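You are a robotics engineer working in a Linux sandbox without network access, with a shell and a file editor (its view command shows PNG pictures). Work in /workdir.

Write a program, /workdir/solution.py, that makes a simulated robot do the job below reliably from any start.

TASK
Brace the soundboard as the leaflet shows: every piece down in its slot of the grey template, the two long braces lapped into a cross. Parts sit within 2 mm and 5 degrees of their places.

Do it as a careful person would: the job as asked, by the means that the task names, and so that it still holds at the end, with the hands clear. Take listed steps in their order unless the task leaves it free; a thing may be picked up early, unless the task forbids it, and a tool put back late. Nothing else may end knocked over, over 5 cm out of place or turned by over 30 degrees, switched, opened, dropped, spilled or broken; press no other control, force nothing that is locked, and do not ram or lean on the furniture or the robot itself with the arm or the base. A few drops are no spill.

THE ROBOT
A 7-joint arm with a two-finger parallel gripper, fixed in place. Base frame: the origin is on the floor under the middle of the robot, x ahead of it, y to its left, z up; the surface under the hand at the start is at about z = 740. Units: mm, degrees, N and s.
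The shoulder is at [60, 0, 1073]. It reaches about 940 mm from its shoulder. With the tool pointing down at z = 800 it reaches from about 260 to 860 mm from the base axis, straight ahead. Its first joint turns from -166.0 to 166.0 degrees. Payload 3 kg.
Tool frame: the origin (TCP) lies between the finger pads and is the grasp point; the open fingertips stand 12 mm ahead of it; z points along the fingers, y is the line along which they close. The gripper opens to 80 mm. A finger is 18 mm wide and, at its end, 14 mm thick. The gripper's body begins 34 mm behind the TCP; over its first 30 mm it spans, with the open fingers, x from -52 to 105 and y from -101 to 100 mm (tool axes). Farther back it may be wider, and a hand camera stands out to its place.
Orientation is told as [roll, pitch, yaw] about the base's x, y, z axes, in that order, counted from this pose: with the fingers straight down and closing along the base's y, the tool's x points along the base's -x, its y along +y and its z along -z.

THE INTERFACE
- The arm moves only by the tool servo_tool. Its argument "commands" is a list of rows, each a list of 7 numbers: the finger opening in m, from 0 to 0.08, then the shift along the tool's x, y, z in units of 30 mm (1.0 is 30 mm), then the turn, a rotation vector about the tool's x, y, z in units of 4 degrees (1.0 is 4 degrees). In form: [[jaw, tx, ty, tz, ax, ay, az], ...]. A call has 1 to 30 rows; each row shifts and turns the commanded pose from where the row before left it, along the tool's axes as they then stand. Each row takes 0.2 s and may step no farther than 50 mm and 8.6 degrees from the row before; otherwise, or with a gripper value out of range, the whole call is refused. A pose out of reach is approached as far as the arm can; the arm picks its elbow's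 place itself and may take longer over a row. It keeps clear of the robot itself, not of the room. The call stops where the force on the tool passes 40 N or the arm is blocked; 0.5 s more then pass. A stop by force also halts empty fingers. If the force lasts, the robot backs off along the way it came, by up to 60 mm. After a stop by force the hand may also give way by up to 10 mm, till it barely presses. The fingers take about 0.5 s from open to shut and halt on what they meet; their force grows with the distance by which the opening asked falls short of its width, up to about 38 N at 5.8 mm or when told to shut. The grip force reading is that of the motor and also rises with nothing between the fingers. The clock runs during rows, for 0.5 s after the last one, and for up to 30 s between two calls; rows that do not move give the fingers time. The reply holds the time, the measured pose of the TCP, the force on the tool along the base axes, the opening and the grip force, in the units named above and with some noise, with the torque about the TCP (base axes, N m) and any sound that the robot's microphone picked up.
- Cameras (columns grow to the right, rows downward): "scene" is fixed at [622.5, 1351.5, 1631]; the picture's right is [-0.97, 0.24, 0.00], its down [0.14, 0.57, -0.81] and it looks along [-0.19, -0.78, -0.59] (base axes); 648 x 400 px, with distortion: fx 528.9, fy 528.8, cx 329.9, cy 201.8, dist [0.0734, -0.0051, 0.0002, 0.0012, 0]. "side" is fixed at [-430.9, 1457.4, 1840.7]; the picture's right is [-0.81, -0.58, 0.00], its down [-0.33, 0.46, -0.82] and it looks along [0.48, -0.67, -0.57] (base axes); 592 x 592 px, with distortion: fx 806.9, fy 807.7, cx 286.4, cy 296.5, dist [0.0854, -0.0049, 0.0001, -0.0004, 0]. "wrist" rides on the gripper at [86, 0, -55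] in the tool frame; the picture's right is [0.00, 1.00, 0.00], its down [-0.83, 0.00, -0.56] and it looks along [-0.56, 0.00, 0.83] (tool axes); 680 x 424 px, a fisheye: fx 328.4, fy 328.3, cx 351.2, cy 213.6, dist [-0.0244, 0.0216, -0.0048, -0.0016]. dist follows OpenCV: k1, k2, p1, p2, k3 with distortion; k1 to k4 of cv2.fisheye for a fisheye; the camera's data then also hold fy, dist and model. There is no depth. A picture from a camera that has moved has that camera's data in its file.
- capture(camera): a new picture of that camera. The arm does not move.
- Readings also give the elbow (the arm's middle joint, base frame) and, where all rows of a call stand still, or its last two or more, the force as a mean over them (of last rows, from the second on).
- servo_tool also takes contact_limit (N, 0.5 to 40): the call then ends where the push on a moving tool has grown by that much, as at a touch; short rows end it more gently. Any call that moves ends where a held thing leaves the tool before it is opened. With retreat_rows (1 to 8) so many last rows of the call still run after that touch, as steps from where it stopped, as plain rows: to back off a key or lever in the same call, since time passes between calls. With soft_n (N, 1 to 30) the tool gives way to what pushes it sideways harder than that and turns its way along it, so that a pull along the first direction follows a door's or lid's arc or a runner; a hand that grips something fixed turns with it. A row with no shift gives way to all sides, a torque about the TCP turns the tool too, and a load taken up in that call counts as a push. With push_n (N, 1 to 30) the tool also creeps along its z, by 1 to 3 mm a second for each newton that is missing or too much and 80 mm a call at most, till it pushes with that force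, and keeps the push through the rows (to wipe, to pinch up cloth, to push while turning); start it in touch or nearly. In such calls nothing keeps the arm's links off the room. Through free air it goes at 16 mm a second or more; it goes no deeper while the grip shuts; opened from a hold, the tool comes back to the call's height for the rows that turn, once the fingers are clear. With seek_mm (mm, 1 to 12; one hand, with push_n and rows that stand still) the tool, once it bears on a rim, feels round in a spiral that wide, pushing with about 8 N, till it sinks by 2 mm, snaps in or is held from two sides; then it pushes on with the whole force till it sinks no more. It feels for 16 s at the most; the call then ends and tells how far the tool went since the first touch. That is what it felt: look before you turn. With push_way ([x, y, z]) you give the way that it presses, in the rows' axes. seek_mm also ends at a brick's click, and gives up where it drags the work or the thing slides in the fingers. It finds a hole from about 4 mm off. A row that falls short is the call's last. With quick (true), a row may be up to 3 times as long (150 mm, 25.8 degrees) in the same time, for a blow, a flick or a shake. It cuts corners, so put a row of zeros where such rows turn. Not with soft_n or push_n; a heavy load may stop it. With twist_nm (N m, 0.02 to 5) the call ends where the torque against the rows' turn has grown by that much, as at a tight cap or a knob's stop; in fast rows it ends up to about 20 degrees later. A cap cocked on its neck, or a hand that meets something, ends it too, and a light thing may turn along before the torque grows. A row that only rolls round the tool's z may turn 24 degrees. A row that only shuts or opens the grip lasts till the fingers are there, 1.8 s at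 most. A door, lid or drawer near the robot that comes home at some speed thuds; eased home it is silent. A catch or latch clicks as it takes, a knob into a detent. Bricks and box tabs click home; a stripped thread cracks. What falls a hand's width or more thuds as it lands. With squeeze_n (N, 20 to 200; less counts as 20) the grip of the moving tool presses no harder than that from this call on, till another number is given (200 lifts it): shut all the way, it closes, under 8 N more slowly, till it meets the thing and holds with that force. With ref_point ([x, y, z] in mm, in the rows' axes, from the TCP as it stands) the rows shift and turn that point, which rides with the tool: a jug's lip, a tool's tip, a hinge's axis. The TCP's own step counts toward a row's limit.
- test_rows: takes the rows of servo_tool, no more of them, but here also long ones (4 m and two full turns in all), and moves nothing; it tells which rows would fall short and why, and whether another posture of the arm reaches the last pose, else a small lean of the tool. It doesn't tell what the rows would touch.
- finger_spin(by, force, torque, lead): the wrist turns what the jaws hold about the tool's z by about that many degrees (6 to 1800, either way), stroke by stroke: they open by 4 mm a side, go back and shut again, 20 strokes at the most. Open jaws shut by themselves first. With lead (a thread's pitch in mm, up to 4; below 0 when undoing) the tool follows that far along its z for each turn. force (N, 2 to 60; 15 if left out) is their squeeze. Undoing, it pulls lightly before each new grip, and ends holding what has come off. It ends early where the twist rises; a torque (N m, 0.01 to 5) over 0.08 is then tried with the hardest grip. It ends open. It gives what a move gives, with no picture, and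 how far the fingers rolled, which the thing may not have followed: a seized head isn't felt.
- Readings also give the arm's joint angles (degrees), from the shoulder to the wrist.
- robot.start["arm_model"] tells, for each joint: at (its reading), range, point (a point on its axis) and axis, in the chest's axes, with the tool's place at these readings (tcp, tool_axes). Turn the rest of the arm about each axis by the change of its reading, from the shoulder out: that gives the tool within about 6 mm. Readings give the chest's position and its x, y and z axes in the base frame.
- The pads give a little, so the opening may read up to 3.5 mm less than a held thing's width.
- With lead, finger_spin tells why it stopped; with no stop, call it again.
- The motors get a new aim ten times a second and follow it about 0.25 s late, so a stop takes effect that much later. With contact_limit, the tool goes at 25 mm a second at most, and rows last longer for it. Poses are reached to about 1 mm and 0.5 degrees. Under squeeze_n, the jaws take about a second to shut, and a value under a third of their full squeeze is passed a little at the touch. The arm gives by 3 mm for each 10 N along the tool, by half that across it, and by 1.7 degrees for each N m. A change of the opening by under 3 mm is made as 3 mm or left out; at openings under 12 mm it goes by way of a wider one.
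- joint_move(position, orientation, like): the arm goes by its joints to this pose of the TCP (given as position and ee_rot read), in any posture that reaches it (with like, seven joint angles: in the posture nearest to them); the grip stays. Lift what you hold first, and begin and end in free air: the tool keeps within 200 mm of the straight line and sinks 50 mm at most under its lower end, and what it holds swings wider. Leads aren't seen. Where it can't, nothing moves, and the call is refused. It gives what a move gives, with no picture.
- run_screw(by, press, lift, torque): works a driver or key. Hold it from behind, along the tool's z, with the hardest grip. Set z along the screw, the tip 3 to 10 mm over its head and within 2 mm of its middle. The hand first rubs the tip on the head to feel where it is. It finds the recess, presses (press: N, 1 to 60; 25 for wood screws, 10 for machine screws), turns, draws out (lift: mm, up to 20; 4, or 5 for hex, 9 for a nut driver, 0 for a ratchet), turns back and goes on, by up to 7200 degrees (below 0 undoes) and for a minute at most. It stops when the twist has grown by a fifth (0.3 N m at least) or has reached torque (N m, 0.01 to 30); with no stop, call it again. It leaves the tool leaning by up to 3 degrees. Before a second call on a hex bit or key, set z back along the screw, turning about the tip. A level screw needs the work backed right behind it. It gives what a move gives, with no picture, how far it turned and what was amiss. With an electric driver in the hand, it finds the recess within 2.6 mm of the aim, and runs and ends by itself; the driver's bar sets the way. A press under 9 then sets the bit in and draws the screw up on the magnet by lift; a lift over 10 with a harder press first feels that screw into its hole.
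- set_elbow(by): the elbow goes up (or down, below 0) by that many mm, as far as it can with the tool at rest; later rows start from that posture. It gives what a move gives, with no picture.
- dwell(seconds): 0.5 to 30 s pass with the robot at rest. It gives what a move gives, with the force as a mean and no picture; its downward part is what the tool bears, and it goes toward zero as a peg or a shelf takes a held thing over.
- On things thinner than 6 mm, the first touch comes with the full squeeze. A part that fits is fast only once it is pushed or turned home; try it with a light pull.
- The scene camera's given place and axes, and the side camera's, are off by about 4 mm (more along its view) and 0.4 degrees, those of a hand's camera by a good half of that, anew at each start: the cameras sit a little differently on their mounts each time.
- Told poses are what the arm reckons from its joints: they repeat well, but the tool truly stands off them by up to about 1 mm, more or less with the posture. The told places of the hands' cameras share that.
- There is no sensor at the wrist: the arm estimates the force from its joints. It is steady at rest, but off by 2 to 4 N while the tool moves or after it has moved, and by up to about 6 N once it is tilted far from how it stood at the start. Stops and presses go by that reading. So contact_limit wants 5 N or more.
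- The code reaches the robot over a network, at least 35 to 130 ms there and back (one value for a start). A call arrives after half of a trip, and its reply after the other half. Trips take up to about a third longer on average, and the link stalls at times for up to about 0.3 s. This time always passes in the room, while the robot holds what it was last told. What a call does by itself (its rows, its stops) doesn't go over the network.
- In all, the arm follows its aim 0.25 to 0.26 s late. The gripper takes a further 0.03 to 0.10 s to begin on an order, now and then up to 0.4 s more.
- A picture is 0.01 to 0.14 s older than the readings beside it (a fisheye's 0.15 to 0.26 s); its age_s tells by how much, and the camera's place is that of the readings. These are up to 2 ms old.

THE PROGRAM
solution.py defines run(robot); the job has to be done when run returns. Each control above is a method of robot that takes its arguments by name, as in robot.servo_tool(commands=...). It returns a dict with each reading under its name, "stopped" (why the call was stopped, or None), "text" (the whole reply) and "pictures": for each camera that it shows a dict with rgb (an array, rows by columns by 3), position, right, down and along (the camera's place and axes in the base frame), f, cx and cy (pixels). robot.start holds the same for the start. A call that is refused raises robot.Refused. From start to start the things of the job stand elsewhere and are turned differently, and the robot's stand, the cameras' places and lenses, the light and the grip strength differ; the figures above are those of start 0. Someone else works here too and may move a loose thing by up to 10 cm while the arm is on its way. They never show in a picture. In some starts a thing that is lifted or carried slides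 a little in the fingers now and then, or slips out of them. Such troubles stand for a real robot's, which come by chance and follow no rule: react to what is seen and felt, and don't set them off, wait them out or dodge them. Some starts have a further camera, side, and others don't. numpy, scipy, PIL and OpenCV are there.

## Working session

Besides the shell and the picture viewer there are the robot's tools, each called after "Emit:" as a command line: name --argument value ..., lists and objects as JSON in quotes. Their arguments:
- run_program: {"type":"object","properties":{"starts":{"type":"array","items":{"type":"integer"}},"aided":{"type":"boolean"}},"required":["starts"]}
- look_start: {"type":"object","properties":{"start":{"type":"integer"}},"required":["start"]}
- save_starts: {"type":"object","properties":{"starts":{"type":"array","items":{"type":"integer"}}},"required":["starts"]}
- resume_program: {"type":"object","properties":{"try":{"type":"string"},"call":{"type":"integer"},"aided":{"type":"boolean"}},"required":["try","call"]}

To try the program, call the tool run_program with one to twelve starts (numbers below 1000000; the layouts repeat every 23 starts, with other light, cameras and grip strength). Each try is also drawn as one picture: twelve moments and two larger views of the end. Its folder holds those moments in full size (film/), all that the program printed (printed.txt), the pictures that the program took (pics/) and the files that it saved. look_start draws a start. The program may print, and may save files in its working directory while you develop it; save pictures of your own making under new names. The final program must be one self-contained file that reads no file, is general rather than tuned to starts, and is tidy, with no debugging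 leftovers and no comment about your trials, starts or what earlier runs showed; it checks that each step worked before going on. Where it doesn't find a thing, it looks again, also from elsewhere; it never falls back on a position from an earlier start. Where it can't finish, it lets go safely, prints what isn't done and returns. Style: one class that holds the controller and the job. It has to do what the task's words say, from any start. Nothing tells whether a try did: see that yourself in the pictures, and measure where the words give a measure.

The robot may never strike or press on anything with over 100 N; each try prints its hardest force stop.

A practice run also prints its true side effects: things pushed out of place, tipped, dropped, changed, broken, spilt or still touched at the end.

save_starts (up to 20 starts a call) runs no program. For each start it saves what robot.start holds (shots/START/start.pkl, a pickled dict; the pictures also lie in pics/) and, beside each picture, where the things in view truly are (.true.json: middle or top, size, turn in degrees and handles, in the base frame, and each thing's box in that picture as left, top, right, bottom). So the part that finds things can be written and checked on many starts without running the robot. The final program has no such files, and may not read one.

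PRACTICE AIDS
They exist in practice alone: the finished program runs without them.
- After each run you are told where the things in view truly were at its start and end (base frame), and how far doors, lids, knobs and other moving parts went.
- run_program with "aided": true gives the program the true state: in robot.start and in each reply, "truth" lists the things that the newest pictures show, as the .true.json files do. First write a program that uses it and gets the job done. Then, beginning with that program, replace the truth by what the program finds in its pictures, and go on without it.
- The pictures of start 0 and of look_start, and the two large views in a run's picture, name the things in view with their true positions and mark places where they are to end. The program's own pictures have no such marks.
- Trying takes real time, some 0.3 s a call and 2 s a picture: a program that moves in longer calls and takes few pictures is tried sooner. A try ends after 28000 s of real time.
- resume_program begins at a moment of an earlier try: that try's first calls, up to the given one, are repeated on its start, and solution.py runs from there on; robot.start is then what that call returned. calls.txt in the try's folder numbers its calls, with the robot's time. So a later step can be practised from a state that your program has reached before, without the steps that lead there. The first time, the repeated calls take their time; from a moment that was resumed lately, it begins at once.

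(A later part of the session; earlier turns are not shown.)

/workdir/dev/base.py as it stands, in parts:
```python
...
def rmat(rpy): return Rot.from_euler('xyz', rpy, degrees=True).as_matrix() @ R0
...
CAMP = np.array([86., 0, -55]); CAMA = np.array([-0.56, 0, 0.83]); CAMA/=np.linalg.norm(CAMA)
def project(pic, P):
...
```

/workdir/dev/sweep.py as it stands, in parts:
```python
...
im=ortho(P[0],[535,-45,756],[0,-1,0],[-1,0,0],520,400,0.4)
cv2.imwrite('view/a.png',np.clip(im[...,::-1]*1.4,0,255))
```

```bash
cd /workdir; cut -c1-150 runs/005_start4/printed.txt
```

```text
0  0.00  0.00  0.00  0.00  0.00  0.00 | err  0.00  0.00 -0.10 -0.20  0.10  0.10 | F [0.6, -0.2, -0.7] [2.0, -6.8, 4.8, -8.8] 2.7
0  0.00  0.00  0.00  0.00  0.00  0.00 | err  0.00  0.00 -0.10 -0.20  0.10  0.10 | F [0.3, -0.1, -0.9] [2.0, -6.8, 4.8, -8.8] 3.5
y  0.00  0.20  0.00  0.00  0.00  0.00 | err  0.00 -0.20 -0.10 -0.20  0.10  0.10 | F [0.3, -0.1, -0.9] [2.0, -6.8, 4.8, -8.8] 4.3
y  0.00  0.40  0.00  0.00  0.00  0.00 | err  0.00 -0.30 -0.10 -0.20  0.10  0.10 | F [0.4, -0.3, -0.8] [2.0, -6.8, 4.8, -8.8] 5.3
y  0.00  0.60  0.00  0.00  0.00  0.00 | err  0.00 -0.50 -0.10 -0.20  0.10  0.10 | F [0.5, -0.3, -0.9] [2.0, -6.8, 4.8, -8.8] 6.1
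y  0.00  0.80  0.00  0.00  0.00  0.00 | err  0.40 -0.10 -0.10 -0.10 -0.00  0.10 | F [-0.1, 0.3, -0.9] [2.1, -6.8, 4.8, -8.7] 6.9
y  0.00  1.00  0.00  0.00  0.00  0.00 | err  0.30 -0.30 -0.20 -0.20  0.10  0.10 | F [0.0, 0.0, -0.8] [2.1, -6.8, 4.8, -8.7] 7.8
y  0.00  1.20  0.00  0.00  0.00  0.00 | err  0.30 -0.50 -0.10 -0.20  0.10  0.10 | F [0.1, 0.2, -0.7] [2.1, -6.8, 4.8, -8.7] 8.6
y  0.00  1.40  0.00  0.00  0.00  0.00 | err -0.20 -0.00 -0.30 -0.10  0.10  0.10 | F [-0.4, 0.4, -1.1] [2.2, -6.8, 4.8, -8.6] 9.4
y  0.00  1.60  0.00  0.00  0.00  0.00 | err -0.20 -0.30 -0.30 -0.20  0.10  0.10 | F [-0.4, 0.5, -1.1] [2.2, -6.8, 4.8, -8.6] 10.2
y  0.00  1.40  0.00  0.00  0.00  0.00 | err -0.20 -0.10 -0.30 -0.20  0.10  0.10 | F [-0.4, 0.5, -1.1] [2.2, -6.8, 4.8, -8.6] 11.0
y  0.00  1.20  0.00  0.00  0.00  0.00 | err -0.20  0.10 -0.30 -0.20  0.10  0.10 | F [-0.5, 0.5, -1.3] [2.2, -6.8, 4.8, -8.6] 11.8
y  0.00  1.00  0.00  0.00  0.00  0.00 | err -0.20  0.30 -0.30 -0.20  0.10  0.10 | F [-0.5, 0.5, -1.3] [2.2, -6.8, 4.8, -8.6] 12.6
y  0.00  0.80  0.00  0.00  0.00  0.00 | err -0.20  0.50 -0.30 -0.20  0.10  0.10 | F [-0.4, 0.4, -1.2] [2.2, -6.8, 4.8, -8.6] 13.4
y  0.00  0.60  0.00  0.00  0.00  0.00 | err  0.30  0.00 -0.30 -0.20 -0.00  0.10 | F [0.1, 1.1, -1.2] [2.1, -6.8, 4.8, -8.7] 14.2
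y  0.00  0.40  0.00  0.00  0.00  0.00 | err  0.30  0.30 -0.20 -0.20  0.10  0.10 | F [0.1, 1.0, -1.1] [2.1, -6.8, 4.8, -8.7] 15.0
y  0.00  0.20  0.00  0.00  0.00  0.00 | err -0.20 -0.30  0.00 -0.20  0.10  0.10 | F [-0.1, 0.9, -0.9] [2.0, -6.8, 4.8, -8.8] 15.8
y  0.00  0.00  0.00  0.00  0.00  0.00 | err -0.20 -0.10  0.00 -0.20  0.10  0.10 | F [-0.1, 0.8, -0.8] [2.0, -6.8, 4.8, -8.8] 16.7
y2  0.00  3.00  0.00  0.00  0.00  0.00 | err  0.00 -0.10 -0.40 -0.10 -0.00  0.10 | F [0.5, -0.4, -0.5] [2.3, -6.8, 4.7, -8.4] 17.5
y2  0.00  0.00  0.00  0.00  0.00  0.00 | err -0.20  0.00 -0.30 -0.20  0.10  0.10 | F [0.3, 0.5, -1.1] [2.0, -6.8, 4.8, -8.8] 18.3
y2  0.00 -3.00  0.00  0.00  0.00  0.00 | err  0.00  0.00 -0.30 -0.20  0.10  0.10 | F [0.6, 1.4, -1.3] [1.7, -6.9, 4.9, -9.2] 19.1
y2  0.00  0.00  0.00  0.00  0.00  0.00 | err  0.10  0.10 -0.20 -0.10 -0.00  0.10 | F [-0.4, 0.4, -0.9] [2.1, -6.8, 4.8, -8.7] 19.9
y2  0.00 10.00  0.00  0.00  0.00  0.00 | err -0.10 -0.20 -0.10 -0.10 -0.00  0.20 | F [-0.7, -0.5, -0.2] [2.9, -6.6, 4.6, -7.4] 20.7
y2  0.00  0.00  0.00  0.00  0.00  0.00 | err  0.10  0.20 -0.20 -0.20  0.10  0.10 | F [-0.8, 1.3, -0.8] [2.0, -6.7, 4.8, -8.8] 21.5
x  0.30  0.00  0.00  0.00  0.00  0.00 | err -0.20  0.20 -0.10 -0.10  0.10  0.10 | F [-1.1, 1.1, -0.6] [2.0, -6.8, 4.8, -8.8] 22.3
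x  0.60  0.00  0.00  0.00  0.00  0.00 | err -0.50  0.20 -0.20 -0.20  0.10  0.10 | F [-1.0, 1.2, -0.5] [2.0, -6.8, 4.8, -8.8] 23.1
x  0.90  0.00  0.00  0.00  0.00  0.00 | err -0.00 -0.50 -0.10 -0.20 -0.00  0.10 | F [-0.7, 1.1, -0.8] [1.9, -6.8, 4.8, -8.9] 23.9
x  1.20  0.00  0.00  0.00  0.00  0.00 | err -0.30 -0.50 -0.10 -0.20  0.10  0.10 | F [-0.7, 1.2, -0.8] [2.0, -6.8, 4.8, -8.8] 24.8
x  1.50  0.00  0.00  0.00  0.00  0.00 | err -0.30  0.20 -0.20 -0.10 -0.00  0.10 | F [-1.0, 0.2, -0.8] [2.0, -6.8, 4.7, -8.7] 25.6
x  1.20  0.00  0.00  0.00  0.00  0.00 | err  0.00  0.20 -0.20 -0.20  0.10  0.10 | F [-1.0, 0.4, -0.8] [2.0, -6.8, 4.7, -8.7] 26.4
x  0.90  0.00  0.00  0.00  0.00  0.00 | err  0.40  0.20 -0.20 -0.20  0.10  0.10 | F [-1.0, 0.3, -0.6] [2.0, -6.8, 4.7, -8.7] 27.2
x  0.60  0.00  0.00  0.00  0.00  0.00 | err  0.30 -0.40 -0.20 -0.20  0.10  0.10 | F [-0.9, 1.3, -0.2] [1.9, -6.8, 4.8, -8.9] 28.0
x  0.30  0.00  0.00  0.00  0.00  0.00 | err -0.50  0.00 -0.20 -0.20  0.10  0.10 | F [-1.1, 1.1, -0.3] [2.0, -6.8, 4.8, -8.8] 28.8
x -0.00  0.00  0.00  0.00  0.00  0.00 | err -0.20  0.00 -0.10 -0.20  0.10  0.10 | F [-1.1, 1.0, -0.3] [2.0, -6.8, 4.8, -8.8] 29.6
rz -0.00  0.00  0.00  0.00  0.00  0.15 | err -0.20  0.00 -0.10 -0.20  0.10 -0.05 | F [-1.0, 1.2, -0.3] [2.0, -6.8, 4.8, -8.8] 30.4
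rz -0.00  0.00  0.00  0.00  0.00  0.30 | err -0.20  0.00 -0.10 -0.20  0.10 -0.20 | F [-1.2, 1.0, -0.1] [2.0, -6.8, 4.8, -8.8] 31.2
rz -0.00  0.00  0.00  0.00  0.00  0.45 | err -0.20  0.00 -0.10 -0.20  0.10 -0.35 | F [-1.2, 1.0, -0.4] [2.0, -6.8, 4.8, -8.8] 32.1
rz -0.00  0.00  0.00  0.00  0.00  0.60 | err -0.20  0.00 -0.20 -0.20  0.10  0.00 | F [-1.2, 0.5, -0.4] [2.1, -6.8, 4.8, -8.3] 32.9
rz -0.00  0.00  0.00  0.00  0.00  0.75 | err -0.20  0.00 -0.20 -0.20  0.10 -0.15 | F [-1.2, 0.3, -0.4] [2.1, -6.8, 4.8, -8.3] 33.7
rz -0.00  0.00  0.00  0.00  0.00  0.90 | err -0.20  0.00 -0.20 -0.20  0.10 -0.30 | F [-1.5, 0.4, -0.4] [2.1, -6.8, 4.8, -8.3] 34.5
rz -0.00  0.00  0.00  0.00  0.00  0.75 | err -0.20  0.00 -0.10 -0.20  0.10 -0.15 | F [-1.2, 0.5, -0.3] [2.1, -6.8, 4.8, -8.3] 35.3
rz -0.00  0.00  0.00  0.00  0.00  0.60 | err -0.20 -0.10 -0.10 -0.20  0.10  0.00 | F [-1.3, 0.6, -0.4] [2.1, -6.8, 4.8, -8.3] 36.1
rz -0.00  0.00  0.00  0.00  0.00  0.45 | err -0.20  0.00 -0.20 -0.20  0.10  0.15 | F [-1.3, 0.5, -0.4] [2.1, -6.8, 4.8, -8.3] 36.9
rz -0.00  0.00  0.00  0.00  0.00  0.30 | err -0.20 -0.10 -0.10 -0.20  0.10 -0.20 | F [-1.3, 0.8, -0.4] [2.0, -6.8, 4.8, -8.8] 37.8
rz -0.00  0.00  0.00  0.00  0.00  0.15 | err -0.20  0.00 -0.10 -0.20  0.10 -0.05 | F [-1.4, 0.7, -0.4] [2.0, -6.8, 4.8, -8.8] 38.6
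rz -0.00  0.00  0.00  0.00  0.00 -0.00 | err -0.20 -0.10 -0.20 -0.20  0.10  0.10 | F [-1.4, 0.6, -0.3] [2.0, -6.8, 4.8, -8.8] 39.4
rz -0.00  0.00  0.00  0.00  0.00  2.00 | err -0.20 -0.10 -0.20 -0.20 -0.00 -0.10 | F [-1.9, 1.0, -0.1] [2.3, -7.0, 5.0, -7.2] 40.2
rz -0.00  0.00  0.00  0.00  0.00  0.00 | err -0.20 -0.10 -0.10 -0.20  0.10  0.10 | F [-1.1, 0.8, 0.0] [2.0, -6.7, 4.7, -8.8] 41.0
rz -0.00  0.00  0.00  0.00  0.00 -2.00 | err -0.20 -0.10 -0.10 -0.20  0.10  0.10 | F [-1.0, 0.4, -0.4] [1.6, -6.4, 4.5, -10.7] 41.9
rz -0.00  0.00  0.00  0.00  0.00  0.00 | err -0.20 -0.10 -0.20 -0.20  0.00 -0.20 | F [-1.3, 0.5, -0.9] [1.9, -6.7, 4.7, -9.0] 42.7
z -0.00  0.00 10.00  0.00  0.00  0.00 | err  0.30  0.00 -0.20 -0.20  0.10 -0.20 | F [0.7, -0.1, -0.5] [1.6, -6.3, 5.2, -9.4] 43.9
z -0.00  0.20 15.00  0.00  0.00  0.00 | err -0.20 -0.10  0.00 -0.20  0.00 -0.20 | F [-0.4, 0.7, 0.9] [1.5, -6.1, 5.4, -9.6] 45.1
z -0.00  0.40 20.00  0.00  0.00  0.00 | err -0.10 -0.40 -0.20 -0.20  0.10 -0.20 | F [-0.7, 0.4, 0.4] [1.4, -6.0, 5.7, -9.8] 46.3
z -0.00  0.60 22.00  0.00  0.00  0.00 | err  0.20 -0.40 -0.20 -0.20  0.10 -0.20 | F [-0.4, 0.9, 0.0] [1.3, -5.9, 5.8, -9.8] 47.5
z -0.00  0.60 24.00  0.00  0.00  0.20 | err -0.10 -0.30 -0.20 -0.20  0.10  0.10 | F [0.0, 1.0, 0.7] [1.4, -5.9, 6.0, -9.5] 48.7
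z -0.00  0.60 26.00  0.00  0.00  0.40 | err  0.10 -0.10  0.10 -0.20  0.10 -0.10 | F [-0.3, 0.2, 0.5] [1.3, -5.8, 6.1, -9.5] 49.9
z -0.00  0.60  0.00  0.00  0.00  0.40 | err -0.10 -0.20  0.10 -0.20 -0.00 -0.10 | F [1.0, -1.5, -1.2] [2.0, -6.7, 4.8, -8.5] 51.1
0  0.00  0.00  0.00  0.00  0.00  0.00 | err  0.20  0.25 -0.20 -0.10 -0.10 -0.00 | F [-0.2, -0.6, -1.0] [21.6, 14.6, -9.9, -25.4] 54.8
0  0.00  0.00  0.00  0.00  0.00  0.00 | err  0.26  0.12 -0.20 -0.10 -0.10 -0.00 | F [-0.2, -0.7, -1.1] [21.6, 14.6, -9.9, -25.4] 55.6
y  0.00  0.20  0.00  0.00  0.00  0.00 | err  0.26 -0.08 -0.20 -0.10 -0.10 -0.00 | F [-0.2, -0.7, -0.9] [21.6, 14.6, -9.9, -25.4] 56.5
y  0.00  0.40  0.00  0.00  0.00  0.00 | err  0.26 -0.28 -0.20 -0.10 -0.10 -0.00 | F [-0.5, -0.5, -0.9] [21.6, 14.6, -9.9, -25.4] 57.3
y  0.00  0.60  0.00  0.00  0.00  0.00 | err -0.49  0.11 -0.20 -0.10 -0.10 -0.00 | F [-0.4, -0.6, -0.7] [21.7, 14.6, -9.9, -25.3] 58.1
y  0.00  0.80  0.00  0.00  0.00  0.00 | err -0.49 -0.09 -0.20 -0.10 -0.10 -0.00 | F [-0.5, -0.6, -0.7] [21.7, 14.6, -9.9, -25.3] 58.9
y  0.00  1.00  0.00  0.00  0.00  0.00 | err -0.52 -0.38 -0.20 -0.10 -0.10 -0.00 | F [-0.5, -0.7, -1.1] [21.7, 14.6, -9.9, -25.3] 59.7
y  0.00  1.20  0.00  0.00  0.00  0.00 | err -0.07 -0.22 -0.20 -0.10 -0.10 -0.00 | F [-1.0, -0.9, -0.7] [21.7, 14.7, -9.9, -25.3] 60.5
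y  0.00  1.40  0.00  0.00  0.00  0.00 | err  0.06 -0.36 -0.10 -0.10 -0.10 -0.00 | F [-0.9, -0.8, -0.8] [21.7, 14.6, -9.9, -25.3] 61.3
y  0.00  1.60  0.00  0.00  0.00  0.00 | err  0.06 -0.56 -0.10 -0.10 -0.10 -0.00 | F [-1.0, -0.6, -0.6] [21.7, 14.6, -9.9, -25.3] 62.1
y  0.00  1.40  0.00  0.00  0.00  0.00 | err -0.03 -0.32 -0.10 -0.10 -0.10 -0.00 | F [-1.0, -0.7, -0.8] [21.7, 14.6, -9.9, -25.3] 62.9
y  0.00  1.20  0.00  0.00  0.00  0.00 | err  0.06 -0.16 -0.10 -0.10 -0.10 -0.00 | F [-1.0, -0.7, -0.4] [21.7, 14.6, -9.9, -25.3] 63.8
y  0.00  1.00  0.00  0.00  0.00  0.00 | err  0.06  0.04 -0.10 -0.10 -0.10 -0.00 | F [-0.7, -0.8, -0.6] [21.7, 14.6, -9.9, -25.3] 64.5
y  0.00  0.80  0.00  0.00  0.00  0.00 | err  0.06  0.24 -0.10 -0.10 -0.10 -0.00 | F [-1.0, -0.7, -0.7] [21.7, 14.6, -9.9, -25.3] 65.4
y  0.00  0.60  0.00  0.00  0.00  0.00 | err  0.06  0.44 -0.10 -0.10 -0.10 -0.00 | F [-1.0, -0.8, -0.9] [21.7, 14.6, -9.9, -25.3] 66.2
y  0.00  0.40  0.00  0.00  0.00  0.00 | err  0.06  0.64 -0.10 -0.10 -0.10 -0.00 | F [-1.1, -0.7, -0.7] [21.7, 14.6, -9.9, -25.3] 67.0
y  0.00  0.20  0.00  0.00  0.00  0.00 | err -0.15 -0.04 -0.10 -0.10 -0.10 -0.00 | F [-1.9, -1.2, -0.1] [21.6, 14.6, -9.9, -25.4] 67.8
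y  0.00  0.00  0.00  0.00  0.00  0.00 | err -0.31  0.32 -0.30 -0.10 -0.10 -0.00 | F [-1.5, -1.6, -0.3] [21.6, 14.6, -9.9, -25.3] 68.6
y2  0.00  3.00  0.00  0.00  0.00  0.00 | err  0.09  0.16 -0.20 -0.10 -0.10 -0.00 | F [-0.5, -0.8, 0.3] [21.8, 14.7, -9.9, -25.1] 69.5
y2  0.00  0.00  0.00  0.00  0.00  0.00 | err -0.27  0.42 -0.20 -0.10 -0.10 -0.00 | F [-1.7, -0.4, 1.2] [21.6, 14.7, -9.9, -25.4] 70.3
y2  0.00 -3.00  0.00  0.00  0.00  0.00 | err  0.26 -0.08 -0.60 -0.10 -0.10 -0.00 | F [-1.2, 0.2, 0.6] [21.3, 14.6, -9.9, -25.8] 71.1
y2  0.00  0.00  0.00  0.00  0.00  0.00 | err -0.22 -0.03 -0.50 -0.10 -0.10 -0.00 | F [-0.1, -0.1, -0.1] [21.6, 14.6, -9.9, -25.4] 71.9
y2  0.00 10.00  0.00  0.00  0.00  0.00 | err  0.05  0.09  0.00 -0.10 -0.10 -0.00 | F [0.3, -1.1, 0.0] [22.3, 14.9, -10.0, -24.3] 72.7
y2  0.00  0.00  0.00  0.00  0.00  0.00 | err -0.21  0.29 -0.40 -0.10 -0.10 -0.00 | F [-1.6, 0.2, -0.7] [21.5, 14.7, -9.9, -25.4] 73.5
x  0.30  0.00  0.00  0.00  0.00  0.00 | err -0.45  0.48 -0.40 -0.10 -0.10 -0.00 | F [-1.3, 0.1, -0.5] [21.6, 14.7, -9.9, -25.3] 74.3
x  0.60  0.00  0.00  0.00  0.00  0.00 | err -0.42 -0.38 -0.40 -0.10 -0.10 -0.00 | F [-1.5, -0.2, -0.5] [21.5, 14.7, -9.9, -25.5] 75.2
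x  0.90  0.00  0.00  0.00  0.00  0.00 | err  0.21  0.13 -0.60 -0.10 -0.10 -0.00 | F [-1.0, -0.3, 0.0] [21.5, 14.7, -9.9, -25.5] 76.0
x  1.20  0.00  0.00  0.00  0.00  0.00 | err -0.09  0.13 -0.50 -0.10 -0.10 -0.00 | F [-1.0, -0.2, -0.1] [21.5, 14.7, -9.9, -25.5] 76.8
x  1.50  0.00  0.00  0.00  0.00  0.00 | err -0.36  0.22 -0.50 -0.10 -0.10 -0.00 | F [-1.0, -0.3, -0.1] [21.5, 14.7, -9.9, -25.5] 77.6
x  1.20  0.00  0.00  0.00  0.00  0.00 | err -0.06  0.22 -0.50 -0.10 -0.10 -0.00 | F [-1.1, -0.1, 0.0] [21.5, 14.7, -9.9, -25.5] 78.4
x  0.90  0.00  0.00  0.00  0.00  0.00 | err  0.24  0.22 -0.50 -0.10 -0.10 -0.00 | F [-1.1, -0.2, 0.1] [21.5, 14.7, -9.9, -25.5] 79.2
x  0.60  0.00  0.00  0.00  0.00  0.00 | err  0.51  0.13 -0.50 -0.10 -0.10 -0.00 | F [-1.2, -0.2, 0.2] [21.5, 14.7, -9.9, -25.5] 80.0
x  0.30  0.00  0.00  0.00  0.00  0.00 | err -0.12 -0.38 -0.50 -0.10 -0.10 -0.00 | F [-0.6, -0.4, -0.8] [21.5, 14.7, -9.9, -25.5] 80.8
x -0.00  0.00  0.00  0.00  0.00  0.00 | err -0.56  0.52 -0.60 -0.10 -0.10 -0.00 | F [-0.1, -0.6, -0.4] [21.6, 14.7, -9.9, -25.3] 81.7
rz -0.00  0.00  0.00  0.00  0.00  0.15 | err -0.46  0.49 -0.60 -0.10 -0.10 -0.15 | F [-0.1, -0.7, -0.3] [21.6, 14.7, -9.9, -25.3] 82.5
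rz -0.00  0.00  0.00  0.00  0.00  0.30 | err -0.46  0.49 -0.60 -0.10 -0.10 -0.30 | F [-0.2, -0.9, -0.3] [21.6, 14.7, -9.9, -25.3] 83.3
rz -0.00  0.00  0.00  0.00  0.00  0.45 | err -0.46  0.49 -0.60 -0.10 -0.10  0.05 | F [0.1, -0.6, 0.3] [21.7, 14.6, -9.9, -24.9] 84.1
rz -0.00  0.00  0.00  0.00  0.00  0.60 | err -0.50  0.39 -0.60 -0.10 -0.10 -0.10 | F [-0.1, -0.5, 0.3] [21.7, 14.6, -9.9, -24.9] 84.9
rz -0.00  0.00  0.00  0.00  0.00  0.75 | err -0.46  0.49 -0.60 -0.10 -0.10 -0.25 | F [0.1, -0.8, 0.3] [21.7, 14.6, -9.9, -24.9] 85.7
rz -0.00  0.00  0.00  0.00  0.00  0.90 | err -0.46  0.49 -0.60 -0.10 -0.10  0.10 | F [0.5, -0.3, 0.7] [21.8, 14.5, -9.8, -24.4] 86.5
rz -0.00  0.00  0.00  0.00  0.00  0.75 | err -0.50  0.39 -0.70 -0.10 -0.10  0.25 | F [0.5, -0.5, 0.5] [21.8, 14.5, -9.8, -24.4] 87.3
rz -0.00  0.00  0.00  0.00  0.00  0.60 | err -0.50  0.39 -0.70 -0.10 -0.10 -0.10 | F [0.4, -0.7, 0.4] [21.6, 14.6, -9.9, -24.9] 88.2
rz -0.00  0.00  0.00  0.00  0.00  0.45 | err -0.50  0.39 -0.70 -0.10 -0.10  0.05 | F [0.3, -0.6, 0.5] [21.7, 14.6, -9.9, -24.9] 89.0
rz -0.00  0.00  0.00  0.00  0.00  0.30 | err -0.50  0.39 -0.70 -0.10 -0.10  0.20 | F [0.3, -0.7, 0.4] [21.7, 14.6, -9.9, -24.9] 89.8
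rz -0.00  0.00  0.00  0.00  0.00  0.15 | err -0.21  0.29  0.50 -0.10 -0.10 -0.15 | F [-0.1, 0.0, 1.5] [21.6, 14.7, -10.0, -25.3] 90.6
rz -0.00  0.00  0.00  0.00  0.00 -0.00 | err -0.31  0.32  0.30 -0.10 -0.10 -0.00 | F [-0.1, -0.1, 1.6] [21.6, 14.7, -10.0, -25.2] 91.4
rz -0.00  0.00  0.00  0.00  0.00  2.00 | err -0.31  0.32  0.30 -0.10 -0.10 -0.10 | F [0.2, -0.3, 0.1] [22.0, 14.3, -9.8, -23.5] 92.2
rz -0.00  0.00  0.00  0.00  0.00  0.00 | err -0.25  0.20  0.20 -0.10 -0.10 -0.00 | F [0.6, -0.1, 0.2] [21.6, 14.7, -10.0, -25.3] 93.0
rz -0.00  0.00  0.00  0.00  0.00 -2.00 | err -0.25  0.20  0.20 -0.10 -0.10  0.10 | F [1.1, 0.2, 0.7] [21.2, 15.0, -10.3, -27.0] 93.8
rz -0.00  0.00  0.00  0.00  0.00  0.00 | err -0.40  0.36  0.30 -0.10 -0.10 -0.10 | F [1.4, -0.2, 0.3] [21.5, 14.7, -10.0, -25.3] 94.7
z -0.00  0.00 10.00  0.00  0.00  0.00 | err -0.06  0.13  0.10 -0.10 -0.10 -0.10 | F [0.5, 0.1, 0.6] [21.9, 14.1, -11.0, -24.8] 95.9
z -0.00  0.20 15.00  0.00  0.00  0.00 | err -0.09 -0.17  0.40 -0.10 -0.10 -0.10 | F [0.3, 0.1, -0.8] [22.2, 13.8, -11.4, -24.4] 97.1
z -0.00  0.40 20.00  0.00  0.00  0.00 | err -0.36  0.37  0.50 -0.10 -0.10 -0.10 | F [0.7, -0.1, 0.4] [22.5, 13.4, -11.9, -23.9] 98.4
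z -0.00  0.60 22.00  0.00  0.00  0.00 | err -0.42  0.30 -0.10 -0.10 -0.10 -0.10 | F [0.3, 0.0, 1.0] [22.6, 13.3, -12.1, -23.9] 99.6
z -0.00  0.60 24.00  0.00  0.00  0.20 | err -0.29  0.36  0.10 -0.10 -0.20  0.20 | F [0.3, 0.1, 0.2] [22.8, 13.0, -12.2, -23.2] 100.8
z -0.00  0.60 26.00  0.00  0.00  0.40 | err -0.14  0.19  0.70 -0.10 -0.10 -0.00 | F [-0.3, 0.3, 0.9] [22.9, 12.9, -12.4, -23.1] 102.0
z -0.00  0.60  0.00  0.00  0.00  0.40 | err  0.30  1.10  0.50 -0.10 -0.20 -0.00 | F [-0.3, -0.4, -1.0] [21.5, 14.8, -10.0, -24.8] 103.2
```

```bash
cd /workdir; cat dev/base.py > solution.py; cat >> solution.py <<'EOF'
def run(robot):
    out=[]
    def look(tag,cam, at, yaw):
        cam=np.array(cam,float); d=np.array(at,float)-cam; d/=np.linalg.norm(d)
        Rz=Rot.from_euler('z',yaw,degrees=True).as_matrix()
        dl=Rz.T@d
        pitch=-(np.degrees(np.arctan2(dl[0],-dl[2]))-34)
        R=rmat([0,pitch,yaw]); p=cam-R@CAMP
        try:
            r=robot.joint_move(position=list(p),orientation=[0,pitch,yaw])
        except robot.Refused as e:
            print('refused',tag); return
        if r['stopped']: print(tag,r['stopped'])
        m=robot.dwell(seconds=0.5)
        r=robot.capture(camera='wrist')
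        out.append((tag,m['position'],m['ee_rot'],m['joint angles'],r['pictures']['wrist']))
    z=np.array([0,0,1.])
    def fw(a): a=np.radians(a); return np.array([np.cos(a),np.sin(a),0])
    b=np.array([523,-70,758.])
    for yaw in (0,90,-90,-45,45):
        look('board',b-fw(yaw)*110+z*230,b-fw(yaw)*20,yaw)
    for t,yaw in (([523,60,758],0),([523,60,758],90),([523,-190,758],0),([523,-190,758],-90),([450,-20,758],45),([590,-20,758],-45),([450,-20,758],-45),([590,-20,758],45),([523,-10,758],0),([523,-10,758],90)):
        t=np.array(t,float); look('board',t-fw(yaw)*50+z*135,t,yaw)
    done=set()
    for t in robot.start['truth']:
        n=t['name']
        if 'leaflet' in n or n in done: continue
        done.add(n)
        c=np.array(t['centre']); ax=t['yaw']+(90 if 'plate' in n else 0); L=max(t['size'][:2])
        rad=np.degrees(np.arctan2(c[1],c[0]))
        side=min((ax+90,ax-90,ax+270,ax-270),key=lambda a:abs(a-rad))
        al=min((ax,ax+180,ax-180),key=lambda a:abs(a-rad))
        for s in ((0,) if L<130 else (-L/4,L/4)):
            q=c+fw(ax)*s
            look(n,q-fw(side)*110+z*90,q,side)
            look(n,q-fw(side)*25+z*150,q,side)
        look(n,c-fw(al)*90+z*135,c,al)
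    pickle.dump(out,open('views.pkl','wb'))
EOF
```

```text
(no output)
```

Emit:
run_program --starts '[4]' --aided true

```text
start 4: the program ran to its end; ended at 159 s after 144 calls; force stops 8, the hardest at 46 N; side effects: none; picture: runs/006_start4/film.png
truly, at the start (base frame, mm): top-notched cross brace middle [509.0, 195.0, 748.0], turned 1.0 degrees; bottom-notched cross brace middle [475.0, -551.0, 748.0], turned 176.0 degrees; thick cross bar middle [711.0, -219.0, 748.0], turned -96.0 degrees; long tone bar middle [431.0, 372.0, 747.0], turned 169.0 degrees; short tone bar middle [703.0, 386.0, 747.0], turned 161.0 degrees; finger brace middle [549.0, 266.0, 746.0], turned 76.0 degrees; finger brace middle [550.0, 321.0, 746.0], turned -45.0 degrees; finger brace middle [409.0, 254.0, 746.0], turned -127.0 degrees; finger brace middle [483.0, -339.0, 746.0], turned -19.0 degrees; finger brace middle [665.0, -502.0, 746.0], turned -146.0 degrees; finger brace middle [374.0, -474.0, 746.0], turned 113.0 degrees; flat neck graft middle [427.0, -407.0, 744.0], turned -5.0 degrees; tail block middle [746.0, 237.0, 755.0], turned -152.0 degrees; dark bridge plate middle [596.0, -413.0, 753.0], turned -117.0 degrees; bracing leaflet middle [867.0, -51.0, 873.0], turned -98.0 degrees
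truly, at the end (base frame, mm): top-notched cross brace middle [509.0, 195.0, 748.0], turned 1.0 degrees; bottom-notched cross brace middle [475.0, -551.0, 748.0], turned 176.0 degrees; thick cross bar middle [711.0, -219.0, 748.0], turned -96.0 degrees; long tone bar middle [431.0, 372.0, 747.0], turned 169.0 degrees; short tone bar middle [703.0, 386.0, 747.0], turned 161.0 degrees; finger brace middle [637.0, 260.0, 746.0], turned 73.0 degrees; finger brace middle [550.0, 321.0, 746.0], turned -45.0 degrees; finger brace middle [409.0, 254.0, 746.0], turned -127.0 degrees; finger brace middle [483.0, -339.0, 746.0], turned -19.0 degrees; finger brace middle [665.0, -502.0, 746.0], turned -146.0 degrees; finger brace middle [374.0, -474.0, 746.0], turned 113.0 degrees; flat neck graft middle [427.0, -407.0, 744.0], turned -5.0 degrees; tail block middle [746.0, 237.0, 755.0], turned -152.0 degrees; dark bridge plate middle [596.0, -413.0, 753.0], turned -117.0 degrees; paint brush middle [910.0, -530.0, 748.0], turned 70.0 degrees
refused bottom-notched cross brace
refused thick cross bar
long tone bar the force on the tool passed its limit at 40 N (the readings are from after the stop); the commanded pose is now the measured one
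long tone bar the force on the tool passed its limit at 40 N (the readings are from after the stop); the commanded pose is now the measured one
long tone bar the force on the tool passed its limit at 40 N (the readings are from after the stop); the commanded pose is now the measured one
long tone bar the force on the tool passed its limit at 40 N (the readings are from after the stop); the commanded pose is now the measured one
refused short tone bar
flat neck graft the force on the tool passed its limit at 40 N (the readings are from after the stop); the commanded pose is now the measured one
flat neck graft the force on the tool passed its limit at 46 N (the readings are from after the stop); the commanded pose is now the measured one
flat neck graft the force on the tool passed its limit at 42 N (the readings are from after the stop); the commanded pose is now the measured one
tail block the force on the tool passed its limit at 40 N (the readings are from after the stop); the commanded pose is now the measured one
```

```bash
cd /workdir; cat > dev/v.py <<'EOF'
from base import *
o=pickle.load(open('runs/006_start4/views.pkl','rb'))
for i,v in enumerate(o): print(i,v[0][:12],v[1],v[2],end=' | ')
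ims=[]
for i,v in enumerate(o[15:],15):
    im=np.clip(v[4]['rgb'][60:330,100:600]*1.3,0,255).astype(np.uint8); im=cv2.resize(im,(340,184),interpolation=cv2.INTER_AREA); cv2.putText(im,str(i),(5,20),0,0.7,(255,255,0),2); ims.append(im)
while len(ims)%4: ims.append(ims[-1]*0)
cv2.imwrite('view/a.png',np.vstack([np.hstack(ims[i:i+4]) for i in range(0,len(ims),4)])[...,::-1])
EOF
python3 dev/v.py
```

```text
0 board [485.2, -69.5, 915.3] [0.1, 12.4, 0.0] | 1 board [522.9, -108.6, 915.7] [0.1, 12.5, 89.9] | 2 board [522.8, -32.2, 915.5] [0.2, 12.6, -89.9] | 3 board [496.1, -43.3, 915.6] [0.2, 12.8, -45.2] | 4 board [496.1, -96.7, 915.6] [-0.1, 12.5, 44.8] | 5 board [543.5, 60.2, 819.7] [0.1, 13.8, -0.1] | 6 board [522.8, 80.0, 819.1] [0.0, 13.6, 89.8] | 7 board [543.5, -188.9, 819.2] [0.0, 13.6, 0.2] | 8 board [523.5, -210.5, 818.9] [-0.1, 13.6, -90.1] | 9 board [464.5, -5.4, 819.2] [-0.2, 13.9, 44.9] | 10 board [604.1, -34.5, 819.5] [0.0, 13.9, -44.9] | 11 board [464.4, -34.7, 819.5] [0.1, 13.5, -45.2] | 12 board [604.1, -5.6, 819.0] [0.0, 13.8, 45.0] | 13 board [543.2, -10.2, 818.8] [0.0, 13.4, 0.0] | 14 board [523.0, 10.6, 819.1] [0.1, 13.7, 89.8] | 15 top-notched  [438.6, 181.7, 810.0] [0.1, -16.5, 90.8] | 16 top-notched  [438.2, 224.0, 812.3] [0.1, 24.4, 90.9] | 17 top-notched  [579.1, 184.6, 810.2] [0.1, -16.5, 91.0] | 18 top-notched  [578.4, 226.6, 812.2] [-0.2, 24.5, 91.0] | 19 top-notched  [504.4, 195.0, 827.3] [0.1, 0.3, 1.0] | 20 bottom-notch [545.4, -543.8, 810.3] [0.1, -16.8, -94.0] | 21 bottom-notch [406.0, -534.2, 809.9] [0.0, -16.5, -93.8] | 22 bottom-notch [403.4, -576.2, 812.2] [0.0, 24.3, -94.0] | 23 bottom-notch [470.5, -551.1, 827.6] [0.1, 0.1, -4.0] | 24 thick cross  [704.5, -173.2, 809.6] [0.1, -16.7, -5.8] | 25 thick cross  [745.8, -177.2, 812.6] [0.1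, 24.7, -5.9] | 26 thick cross  [694.5, -262.8, 810.3] [0.2, -16.5, -6.1] | 27 thick cross  [711.4, -215.1, 827.7] [0.2, 0.3, -95.9] | 28 long tone ba [681.2, -5.6, 771.7] [5.1, 3.5, -36.8] | 29 long tone ba [677.7, 42.2, 774.3] [3.8, 4.2, -22.9] | 30 long tone ba [670.3, 59.5, 772.1] [3.4, 1.9, -13.9] | 31 long tone ba [665.5, 83.6, 773.4] [3.0, 2.8, -7.4] | 32 long tone ba [426.9, 373.1, 826.3] [0.0, 0.2, -10.8] | 33 short tone b [699.1, 375.3, 809.1] [-0.2, -16.6, 71.1] | 34 short tone b [699.1, 387.6, 826.3] [0.0, 0.2, -18.9] | 35 finger brace [537.9, 268.8, 807.9] [0.1, -16.8, -14.1] | 36 finger brace [578.5, 258.6, 810.2] [0.1, 24.6, -13.8] | 37 finger brace [547.7, 261.8, 825.1] [0.1, 0.5, 76.1] | 38 flat neck gr [586.7, -18.6, 774.9] [-2.9, 1.2, 3.6] | 39 flat neck gr [577.0, -141.4, 776.1] [-1.6, 6.9, -22.5] | 40 flat neck gr [577.7, -142.0, 775.8] [-0.8, 6.7, -20.8] | 41 tail block [603.8, -121.4, 773.9] [-2.8, 6.1, -27.1] | 42 tail block [760.2, 210.5, 819.4] [0.0, 24.4, -61.8] | 43 tail block [741.7, 235.1, 834.4] [0.0, 0.1, 27.9] | 44 dark bridge  [601.6, -401.5, 815.1] [-0.1, -16.7, -117.1] | 45 dark bridge  [582.8, -439.0, 817.5] [-0.3, 24.3, -117.0] | 46 dark bridge  [592.0, -411.3, 832.7] [0.2, 0.3, -27.1] | 
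```

View /workdir/view/a.png

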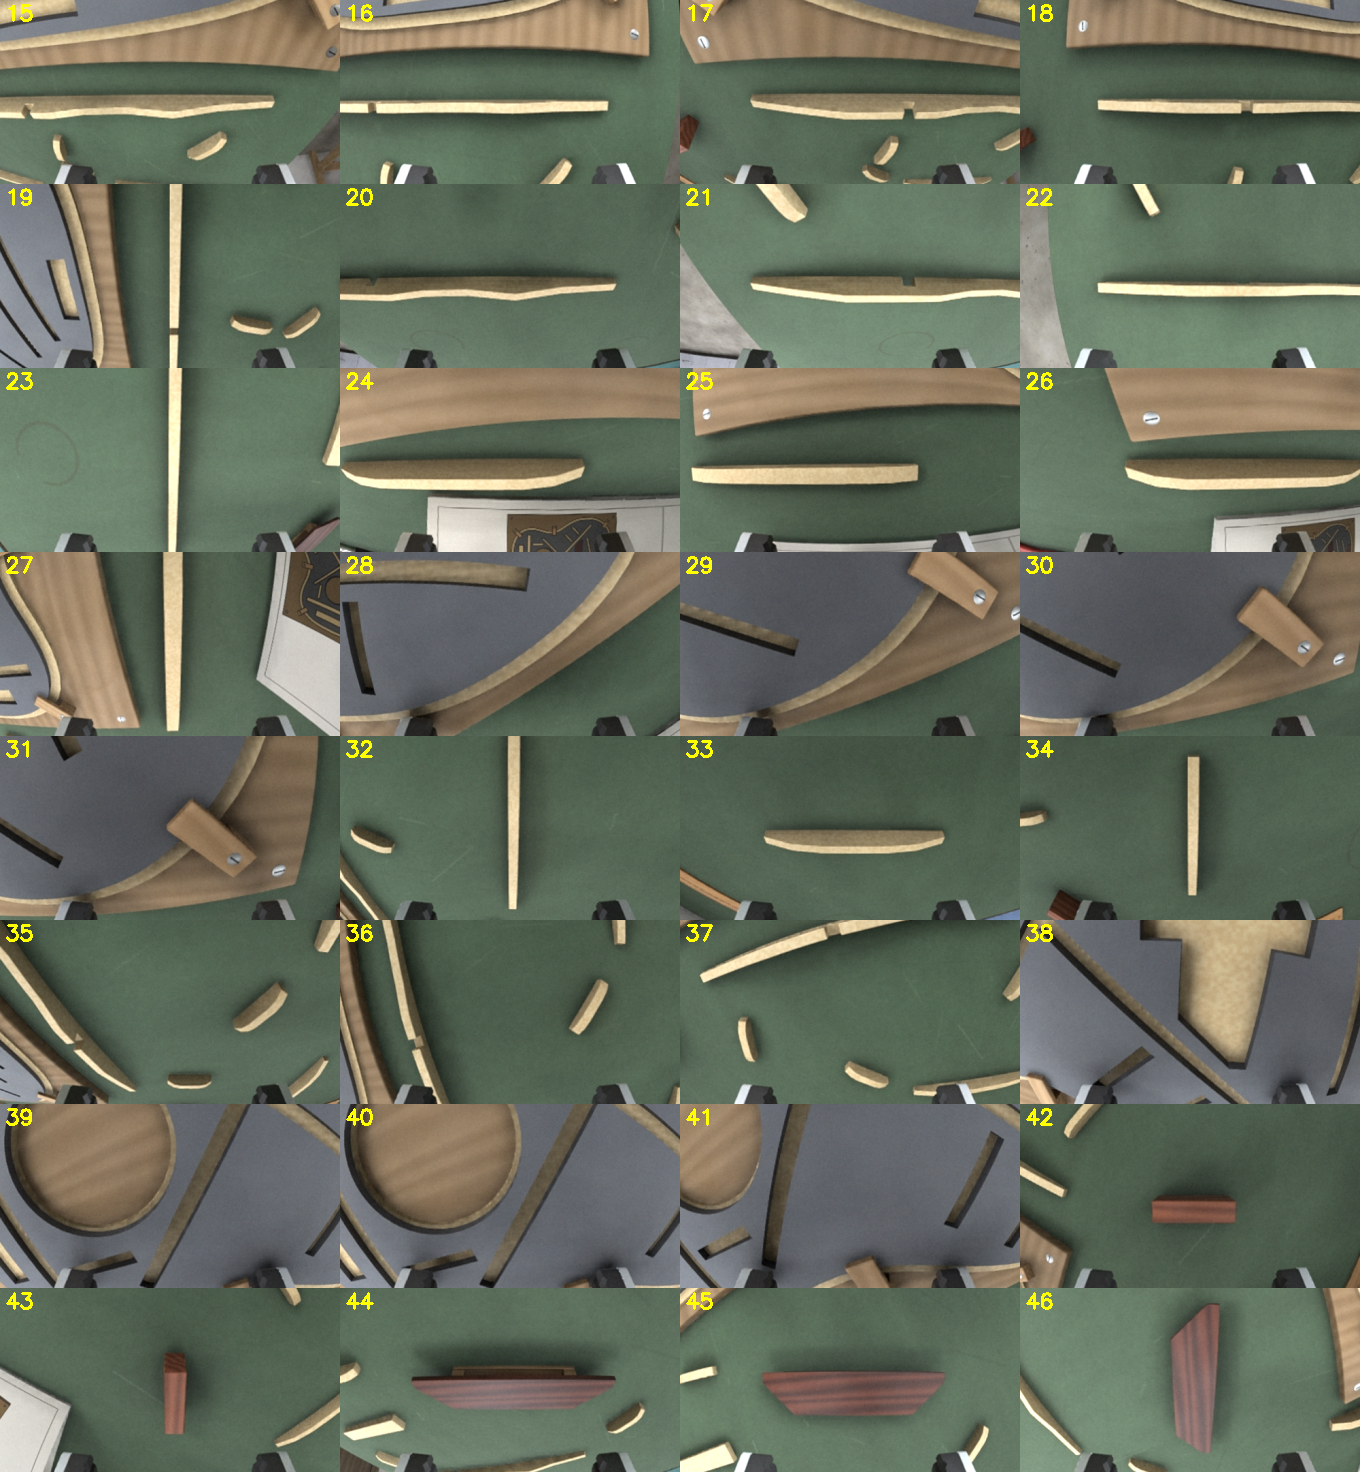

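```bash
cd /workdir; cat > dev/geo.py <<'EOF'
from base import *
from scipy.optimize import least_squares
from scipy.ndimage import map_coordinates
from scipy.special import ndtr
o=pickle.load(open('runs/006_start4/views.pkl','rb'))
PICS=[o[i][4] for i in list(range(15))]
o2=pickle.load(open('runs/003_start4/leaf.pkl','rb'))
PICS+=[r['pictures']['wrist'] for r in o2][10:]
S=0.4*0.9925
def mm(p): return np.array([(p[0]-748)*S,(574-p[1])*S])
ends={'x1':((436,890),(938,386),8),'x2':((436,262),(938,760),8),'lt':((384,366),(482,760),8),'st':((300,441),(373,737),8),
'f1':((568,355),(644,279),8),'f2':((640,426),(715,350),8),'f3':((568,793),(645,870),8),'f4':((642,722),(715,797),8),'f5':((928,440),(1036,440),8),'f6':((928,708),(1036,708),8),
'th':((1071,802),(1071,345),12),'gr':((1146,702),(1146,447),19),'tb':((244,643),(244,509),15)}
g=[]
for k,(a,b,w) in ends.items():
    a,b=mm(a),mm(b); g+=[*(a+b)/2,np.degrees(np.arctan2(*(b-a)[::-1])),np.linalg.norm(b-a),w]
NS=len(ends)
g+=[mm((531,0))[0],mm((609,0))[0],64.5,mm((550,0))[0],41.5,11.5,mm((498,0))[0],mm((643,0))[0], mm((925,574))[0],39]
g=np.array(g)
def polys(g):
    out=[]
    for i in range(NS):
        cx,cy,a,L,W=g[5*i:5*i+5]; a=np.radians(a); e=np.array([np.cos(a),np.sin(a)]); n=np.array([-e[1],e[0]])
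        out.append(np.array([[cx,cy]+e*s*L/2+n*t*W/2 for s,t in((-1,-1),(1,-1),(1,1),(-1,1))]))
    x0,x1,h0,xm,h1,r,r0,r1,sx,sr=g[5*NS:]
    out.append(np.array([(x0,-h0),(xm,-h0),(x1,-h1),(x1,-r),(r1,-r),(r1,r),(x1,r),(x1,h1),(xm,h0),(x0,h0),(x0,r),(r0,r),(r0,-r),(x0,-r)]))
    t=np.linspace(0,2*np.pi,40,endpoint=False); out.append(np.c_[sx+sr*np.cos(t),sr*np.sin(t)])
    return out
idx=[]
for k,p in enumerate(polys(g)):
    for j in range(len(p)):
        L=np.linalg.norm(p[(j+1)%len(p)]-p[j]); n=max(int((L-3)/2),1)
        for t in (np.arange(n)+.5)/n: idx.append((k,j,(1.5+t*(L-3))/L))
def samples(g):
    P=polys(g); A=np.array([P[k][j] for k,j,t in idx]); B=np.array([P[k][(j+1)%len(P[k])] for k,j,t in idx]); t=np.array([i[2] for i in idx])[:,None]
    e=(B-A)/np.linalg.norm(B-A,axis=1)[:,None]
    return A+t*(B-A),e,np.c_[-e[:,1],e[:,0]]
def cam(p,d,dp=np.zeros(6),di=np.zeros(3)):
    q=dict(p); R=np.c_[p['right'],p['down'],p['along']]
    q['position']=p['position']+R@d[:3]+dp[:3]; R=Rot.from_rotvec(dp[3:],degrees=True).as_matrix()@R@Rot.from_rotvec(d[3:],degrees=True).as_matrix()
    q['right'],q['down'],q['along']=R.T; q['f']=p['f']+di[0]; q['fy']=p['fy']+di[0]; q['cx']=p['cx']+di[1]; q['cy']=p['cy']+di[2]; return q
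def world(b,q,dz=0):
    a=np.radians(b[3]); c,s=np.cos(a),np.sin(a)
    return np.c_[b[0]+c*q[:,0]-s*q[:,1],b[1]+s*q[:,0]+c*q[:,1],np.full(len(q),b[2]+dz)]
def measure(p,b,g,rng,depth=4,beta=0.3):
    q,e,n=samples(g); uv=project(p,world(b,q)); T=project(p,world(b,q+e*.2))-uv; T/=np.linalg.norm(T,axis=1)[:,None]
    N=np.c_[-T[:,1],T[:,0]]; dn=((project(p,world(b,q+n))-uv)*N).sum(1); N*=np.sign(dn)[:,None]; dn=abs(dn)
    w=np.maximum(((project(p,world(b,q,-depth))-uv)*N).sum(1),0)
    im=p['rgb'].astype(np.float32); f=im[...,2]-0.62*im[...,0]
    s=np.arange(-rng-3,rng+3.01,.25)
    pr=sum(map_coordinates(f,(uv[:,None]+s[None,:,None]*N[:,None]+T[:,None]*k).transpose(2,0,1)[::-1],order=1) for k in(-1,0,1))/3
    ks=np.arange(-3,3.01,.25); m=1-(1-beta)*ndtr(ks/.9)[None]-beta*ndtr((ks[None]-w[:,None])/.9); m=m-m.mean(1,keepdims=True); m/=np.linalg.norm(m,axis=1)[:,None]
    W=np.lib.stride_tricks.sliding_window_view(pr,len(ks),axis=1); Wc=W-W.mean(2,keepdims=True)
    dot=(Wc*m[:,None]).sum(2); ncc=dot/np.sqrt((Wc**2).sum(2)+100)
    j=np.clip(ncc.argmax(1),1,ncc.shape[1]-2); r=np.arange(len(j)); a_,b_,c_=ncc[r,j-1],ncc[r,j],ncc[r,j+1]
    off=-rng+.25*(j+np.clip(.5*(a_-c_)/(a_-2*b_+c_-1e-9),-1,1))
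    ok=(b_>.9)&(uv[:,0]>30)&(uv[:,0]<650)&(uv[:,1]>8)&((uv[:,1]<290)|((abs(uv[:,0]-351)<95)&(uv[:,1]<380)))&(dn*8>4.5)&(np.hypot(q[:,0],q[:,1])>9)
    return ok,uv+off[:,None]*N,N,w
b=np.array([535+(500-574)*.4,-45-(748-650)*.4,758.5,-90]); d=np.zeros(6); DP=np.zeros((len(PICS),6)); di=np.zeros(3)
for it,rng in enumerate((6,5,4,3,2,2,2)):
    M=[measure(cam(p,d,DP[i],di),b,g,rng) for i,p in enumerate(PICS)]
    full=it>=3
    def unpack(x): return x[:4],x[4:10],(x[10:10+len(g)] if it>=2 else g),(x[10+len(g):-3].reshape(-1,6) if full else DP),(x[-3:] if full else di)
    def res(x):
        b_,d_,g_,DP_,di_=unpack(x); W=world(b_,samples(g_)[0])
        r=[((project(cam(p,d_,DP_[i],di_),W[m[0]])-m[1][m[0]])*m[2][m[0]]).sum(1) for i,(p,m) in enumerate(zip(PICS,M))]
        x1,x2=g_[0:5],g_[5:10]
        gauge=np.array([x1[1]+x2[1],x1[2]+x2[2],x1[0]-x1[1]/np.tan(np.radians(x1[2]))])*30
        return np.r_[np.concatenate(r),gauge,(DP_*[2,2,2,20,20,20]).ravel(),di_*.1]
    x0=np.r_[b,d,g if it>=2 else [],np.r_[DP.ravel(),di] if full else []]
    sol=least_squares(res,x0,loss='soft_l1',f_scale=.3,max_nfev=6); b,d,g,DP,di=unpack(sol.x)
    print(it,len(sol.fun),np.median(abs(sol.fun)).round(3),b.round(2),d.round(2),di.round(2))
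np.set_printoptions(suppress=True,linewidth=150)
for i,k in enumerate(ends): print(k,g[5*i:5*i+5].round(2))
print(g[5*NS:].round(2)); print('DP std',DP.std(0).round(3),abs(DP).max(0).round(2))
W=world(b,samples(g)[0]); R=[];Wd=[]
for i,(p,m) in enumerate(zip(PICS,M)):
    R+=list(((m[1][m[0]]-project(cam(p,d,DP[i],di),W[m[0]]))*m[2][m[0]]).sum(1)); Wd+=list(m[3][m[0]])
R,Wd=np.array(R),np.array(Wd)
for lo,hi in((-1,0),(0,.5),(.5,1),(1,2),(2,3),(3,5),(5,20)): k=(Wd>lo)&(Wd<=hi); print(lo,hi,k.sum(),np.median(R[k]).round(2),R[k].std().round(2))
pickle.dump((b,d,g,DP,di),open('dev/geo.pkl','wb'))
EOF
time python3 dev/geo.py
```

```text
0 21543 0.562 [505.23 -83.7  759.01 -90.05] [-0.61 -0.3   0.46  0.14 -0.21  0.01] [0. 0. 0.]
1 21499 0.477 [505.15 -83.8  757.91 -90.07] [-1.72 -1.11  1.38  0.02  0.03  0.04] [0. 0. 0.]
2 21487 0.478 [505.15 -83.8  757.91 -90.07] [-1.72 -1.11  1.38  0.02  0.03  0.04] [0. 0. 0.]
3 21487 0.478 [505.15 -83.8  757.91 -90.07] [-1.72 -1.11  1.38  0.02  0.03  0.04] [0. 0. 0.]
4 21473 0.478 [505.15 -83.8  757.91 -90.07] [-1.72 -1.11  1.38  0.02  0.03  0.04] [0. 0. 0.]
5 21473 0.478 [505.15 -83.8  757.91 -90.07] [-1.72 -1.11  1.38  0.02  0.03  0.04] [0. 0. 0.]
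6 21473 0.478 [505.15 -83.8  757.91 -90.07] [-1.72 -1.11  1.38  0.02  0.03  0.04] [0. 0. 0.]
x1 [-24.22 -25.41  45.11 282.41   8.  ]
x2 [-24.22  25.01 -44.77 280.72   8.  ]
lt [-125.06    4.37  -76.03  161.18    8.  ]
st [-163.37   -5.95  -76.15  121.03    8.  ]
f1 [-56.37 102.03  45.    42.67   8.  ]
f2 [-27.99  73.84  45.38  42.39   8.  ]
f3 [ -56.18 -102.23  -45.     43.23    8.  ]
f4 [-27.59 -73.64 -45.77  41.55   8.  ]
f5 [92.9  53.2   0.   42.88  8.  ]
f6 [ 92.9  -53.2    0.    42.88   8.  ]
th [128.23   0.2   90.   181.43  12.  ]
gr [158.01  -0.2   90.   101.24  19.  ]
tb [-200.09   -0.79   90.     53.2    15.  ]
[-86.15 -55.18  64.5  -78.61  41.5   11.5  -99.25 -41.68  70.27  39.  ]
DP std [0. 0. 0. 0. 0. 0.] [0. 0. 0. 0. 0. 0.]
-1 0 10038 0.06 0.84
0 0.5 1148 0.07 0.7
0.5 1 912 -0.01 0.78
1 2 2724 -0.06 0.81
2 3 3077 0.11 0.78
3 5 3442 0.18 0.74
5 20 0 nan nan
numpy/_core/fromnumeric.py:3860: RuntimeWarning: Mean of empty slice.
  return _methods._mean(a, axis=axis, dtype=dtype,
numpy/_core/_methods.py:144: RuntimeWarning: invalid value encountered in scalar divide
  ret = ret.dtype.type(ret / rcount)
numpy/_core/_methods.py:222: RuntimeWarning: Degrees of freedom <= 0 for slice
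  ret = _var(a, axis=axis, dtype=dtype, out=out, ddof=ddof,
numpy/_core/_methods.py:180: RuntimeWarning: invalid value encountered in divide
  arrmean = um.true_divide(arrmean, div, out=arrmean,
numpy/_core/_methods.py:214: RuntimeWarning: invalid value encountered in scalar divide
  ret = ret.dtype.type(ret / rcount)

real	0m8.117s
user	0m9.739s
sys	0m0.610s
```

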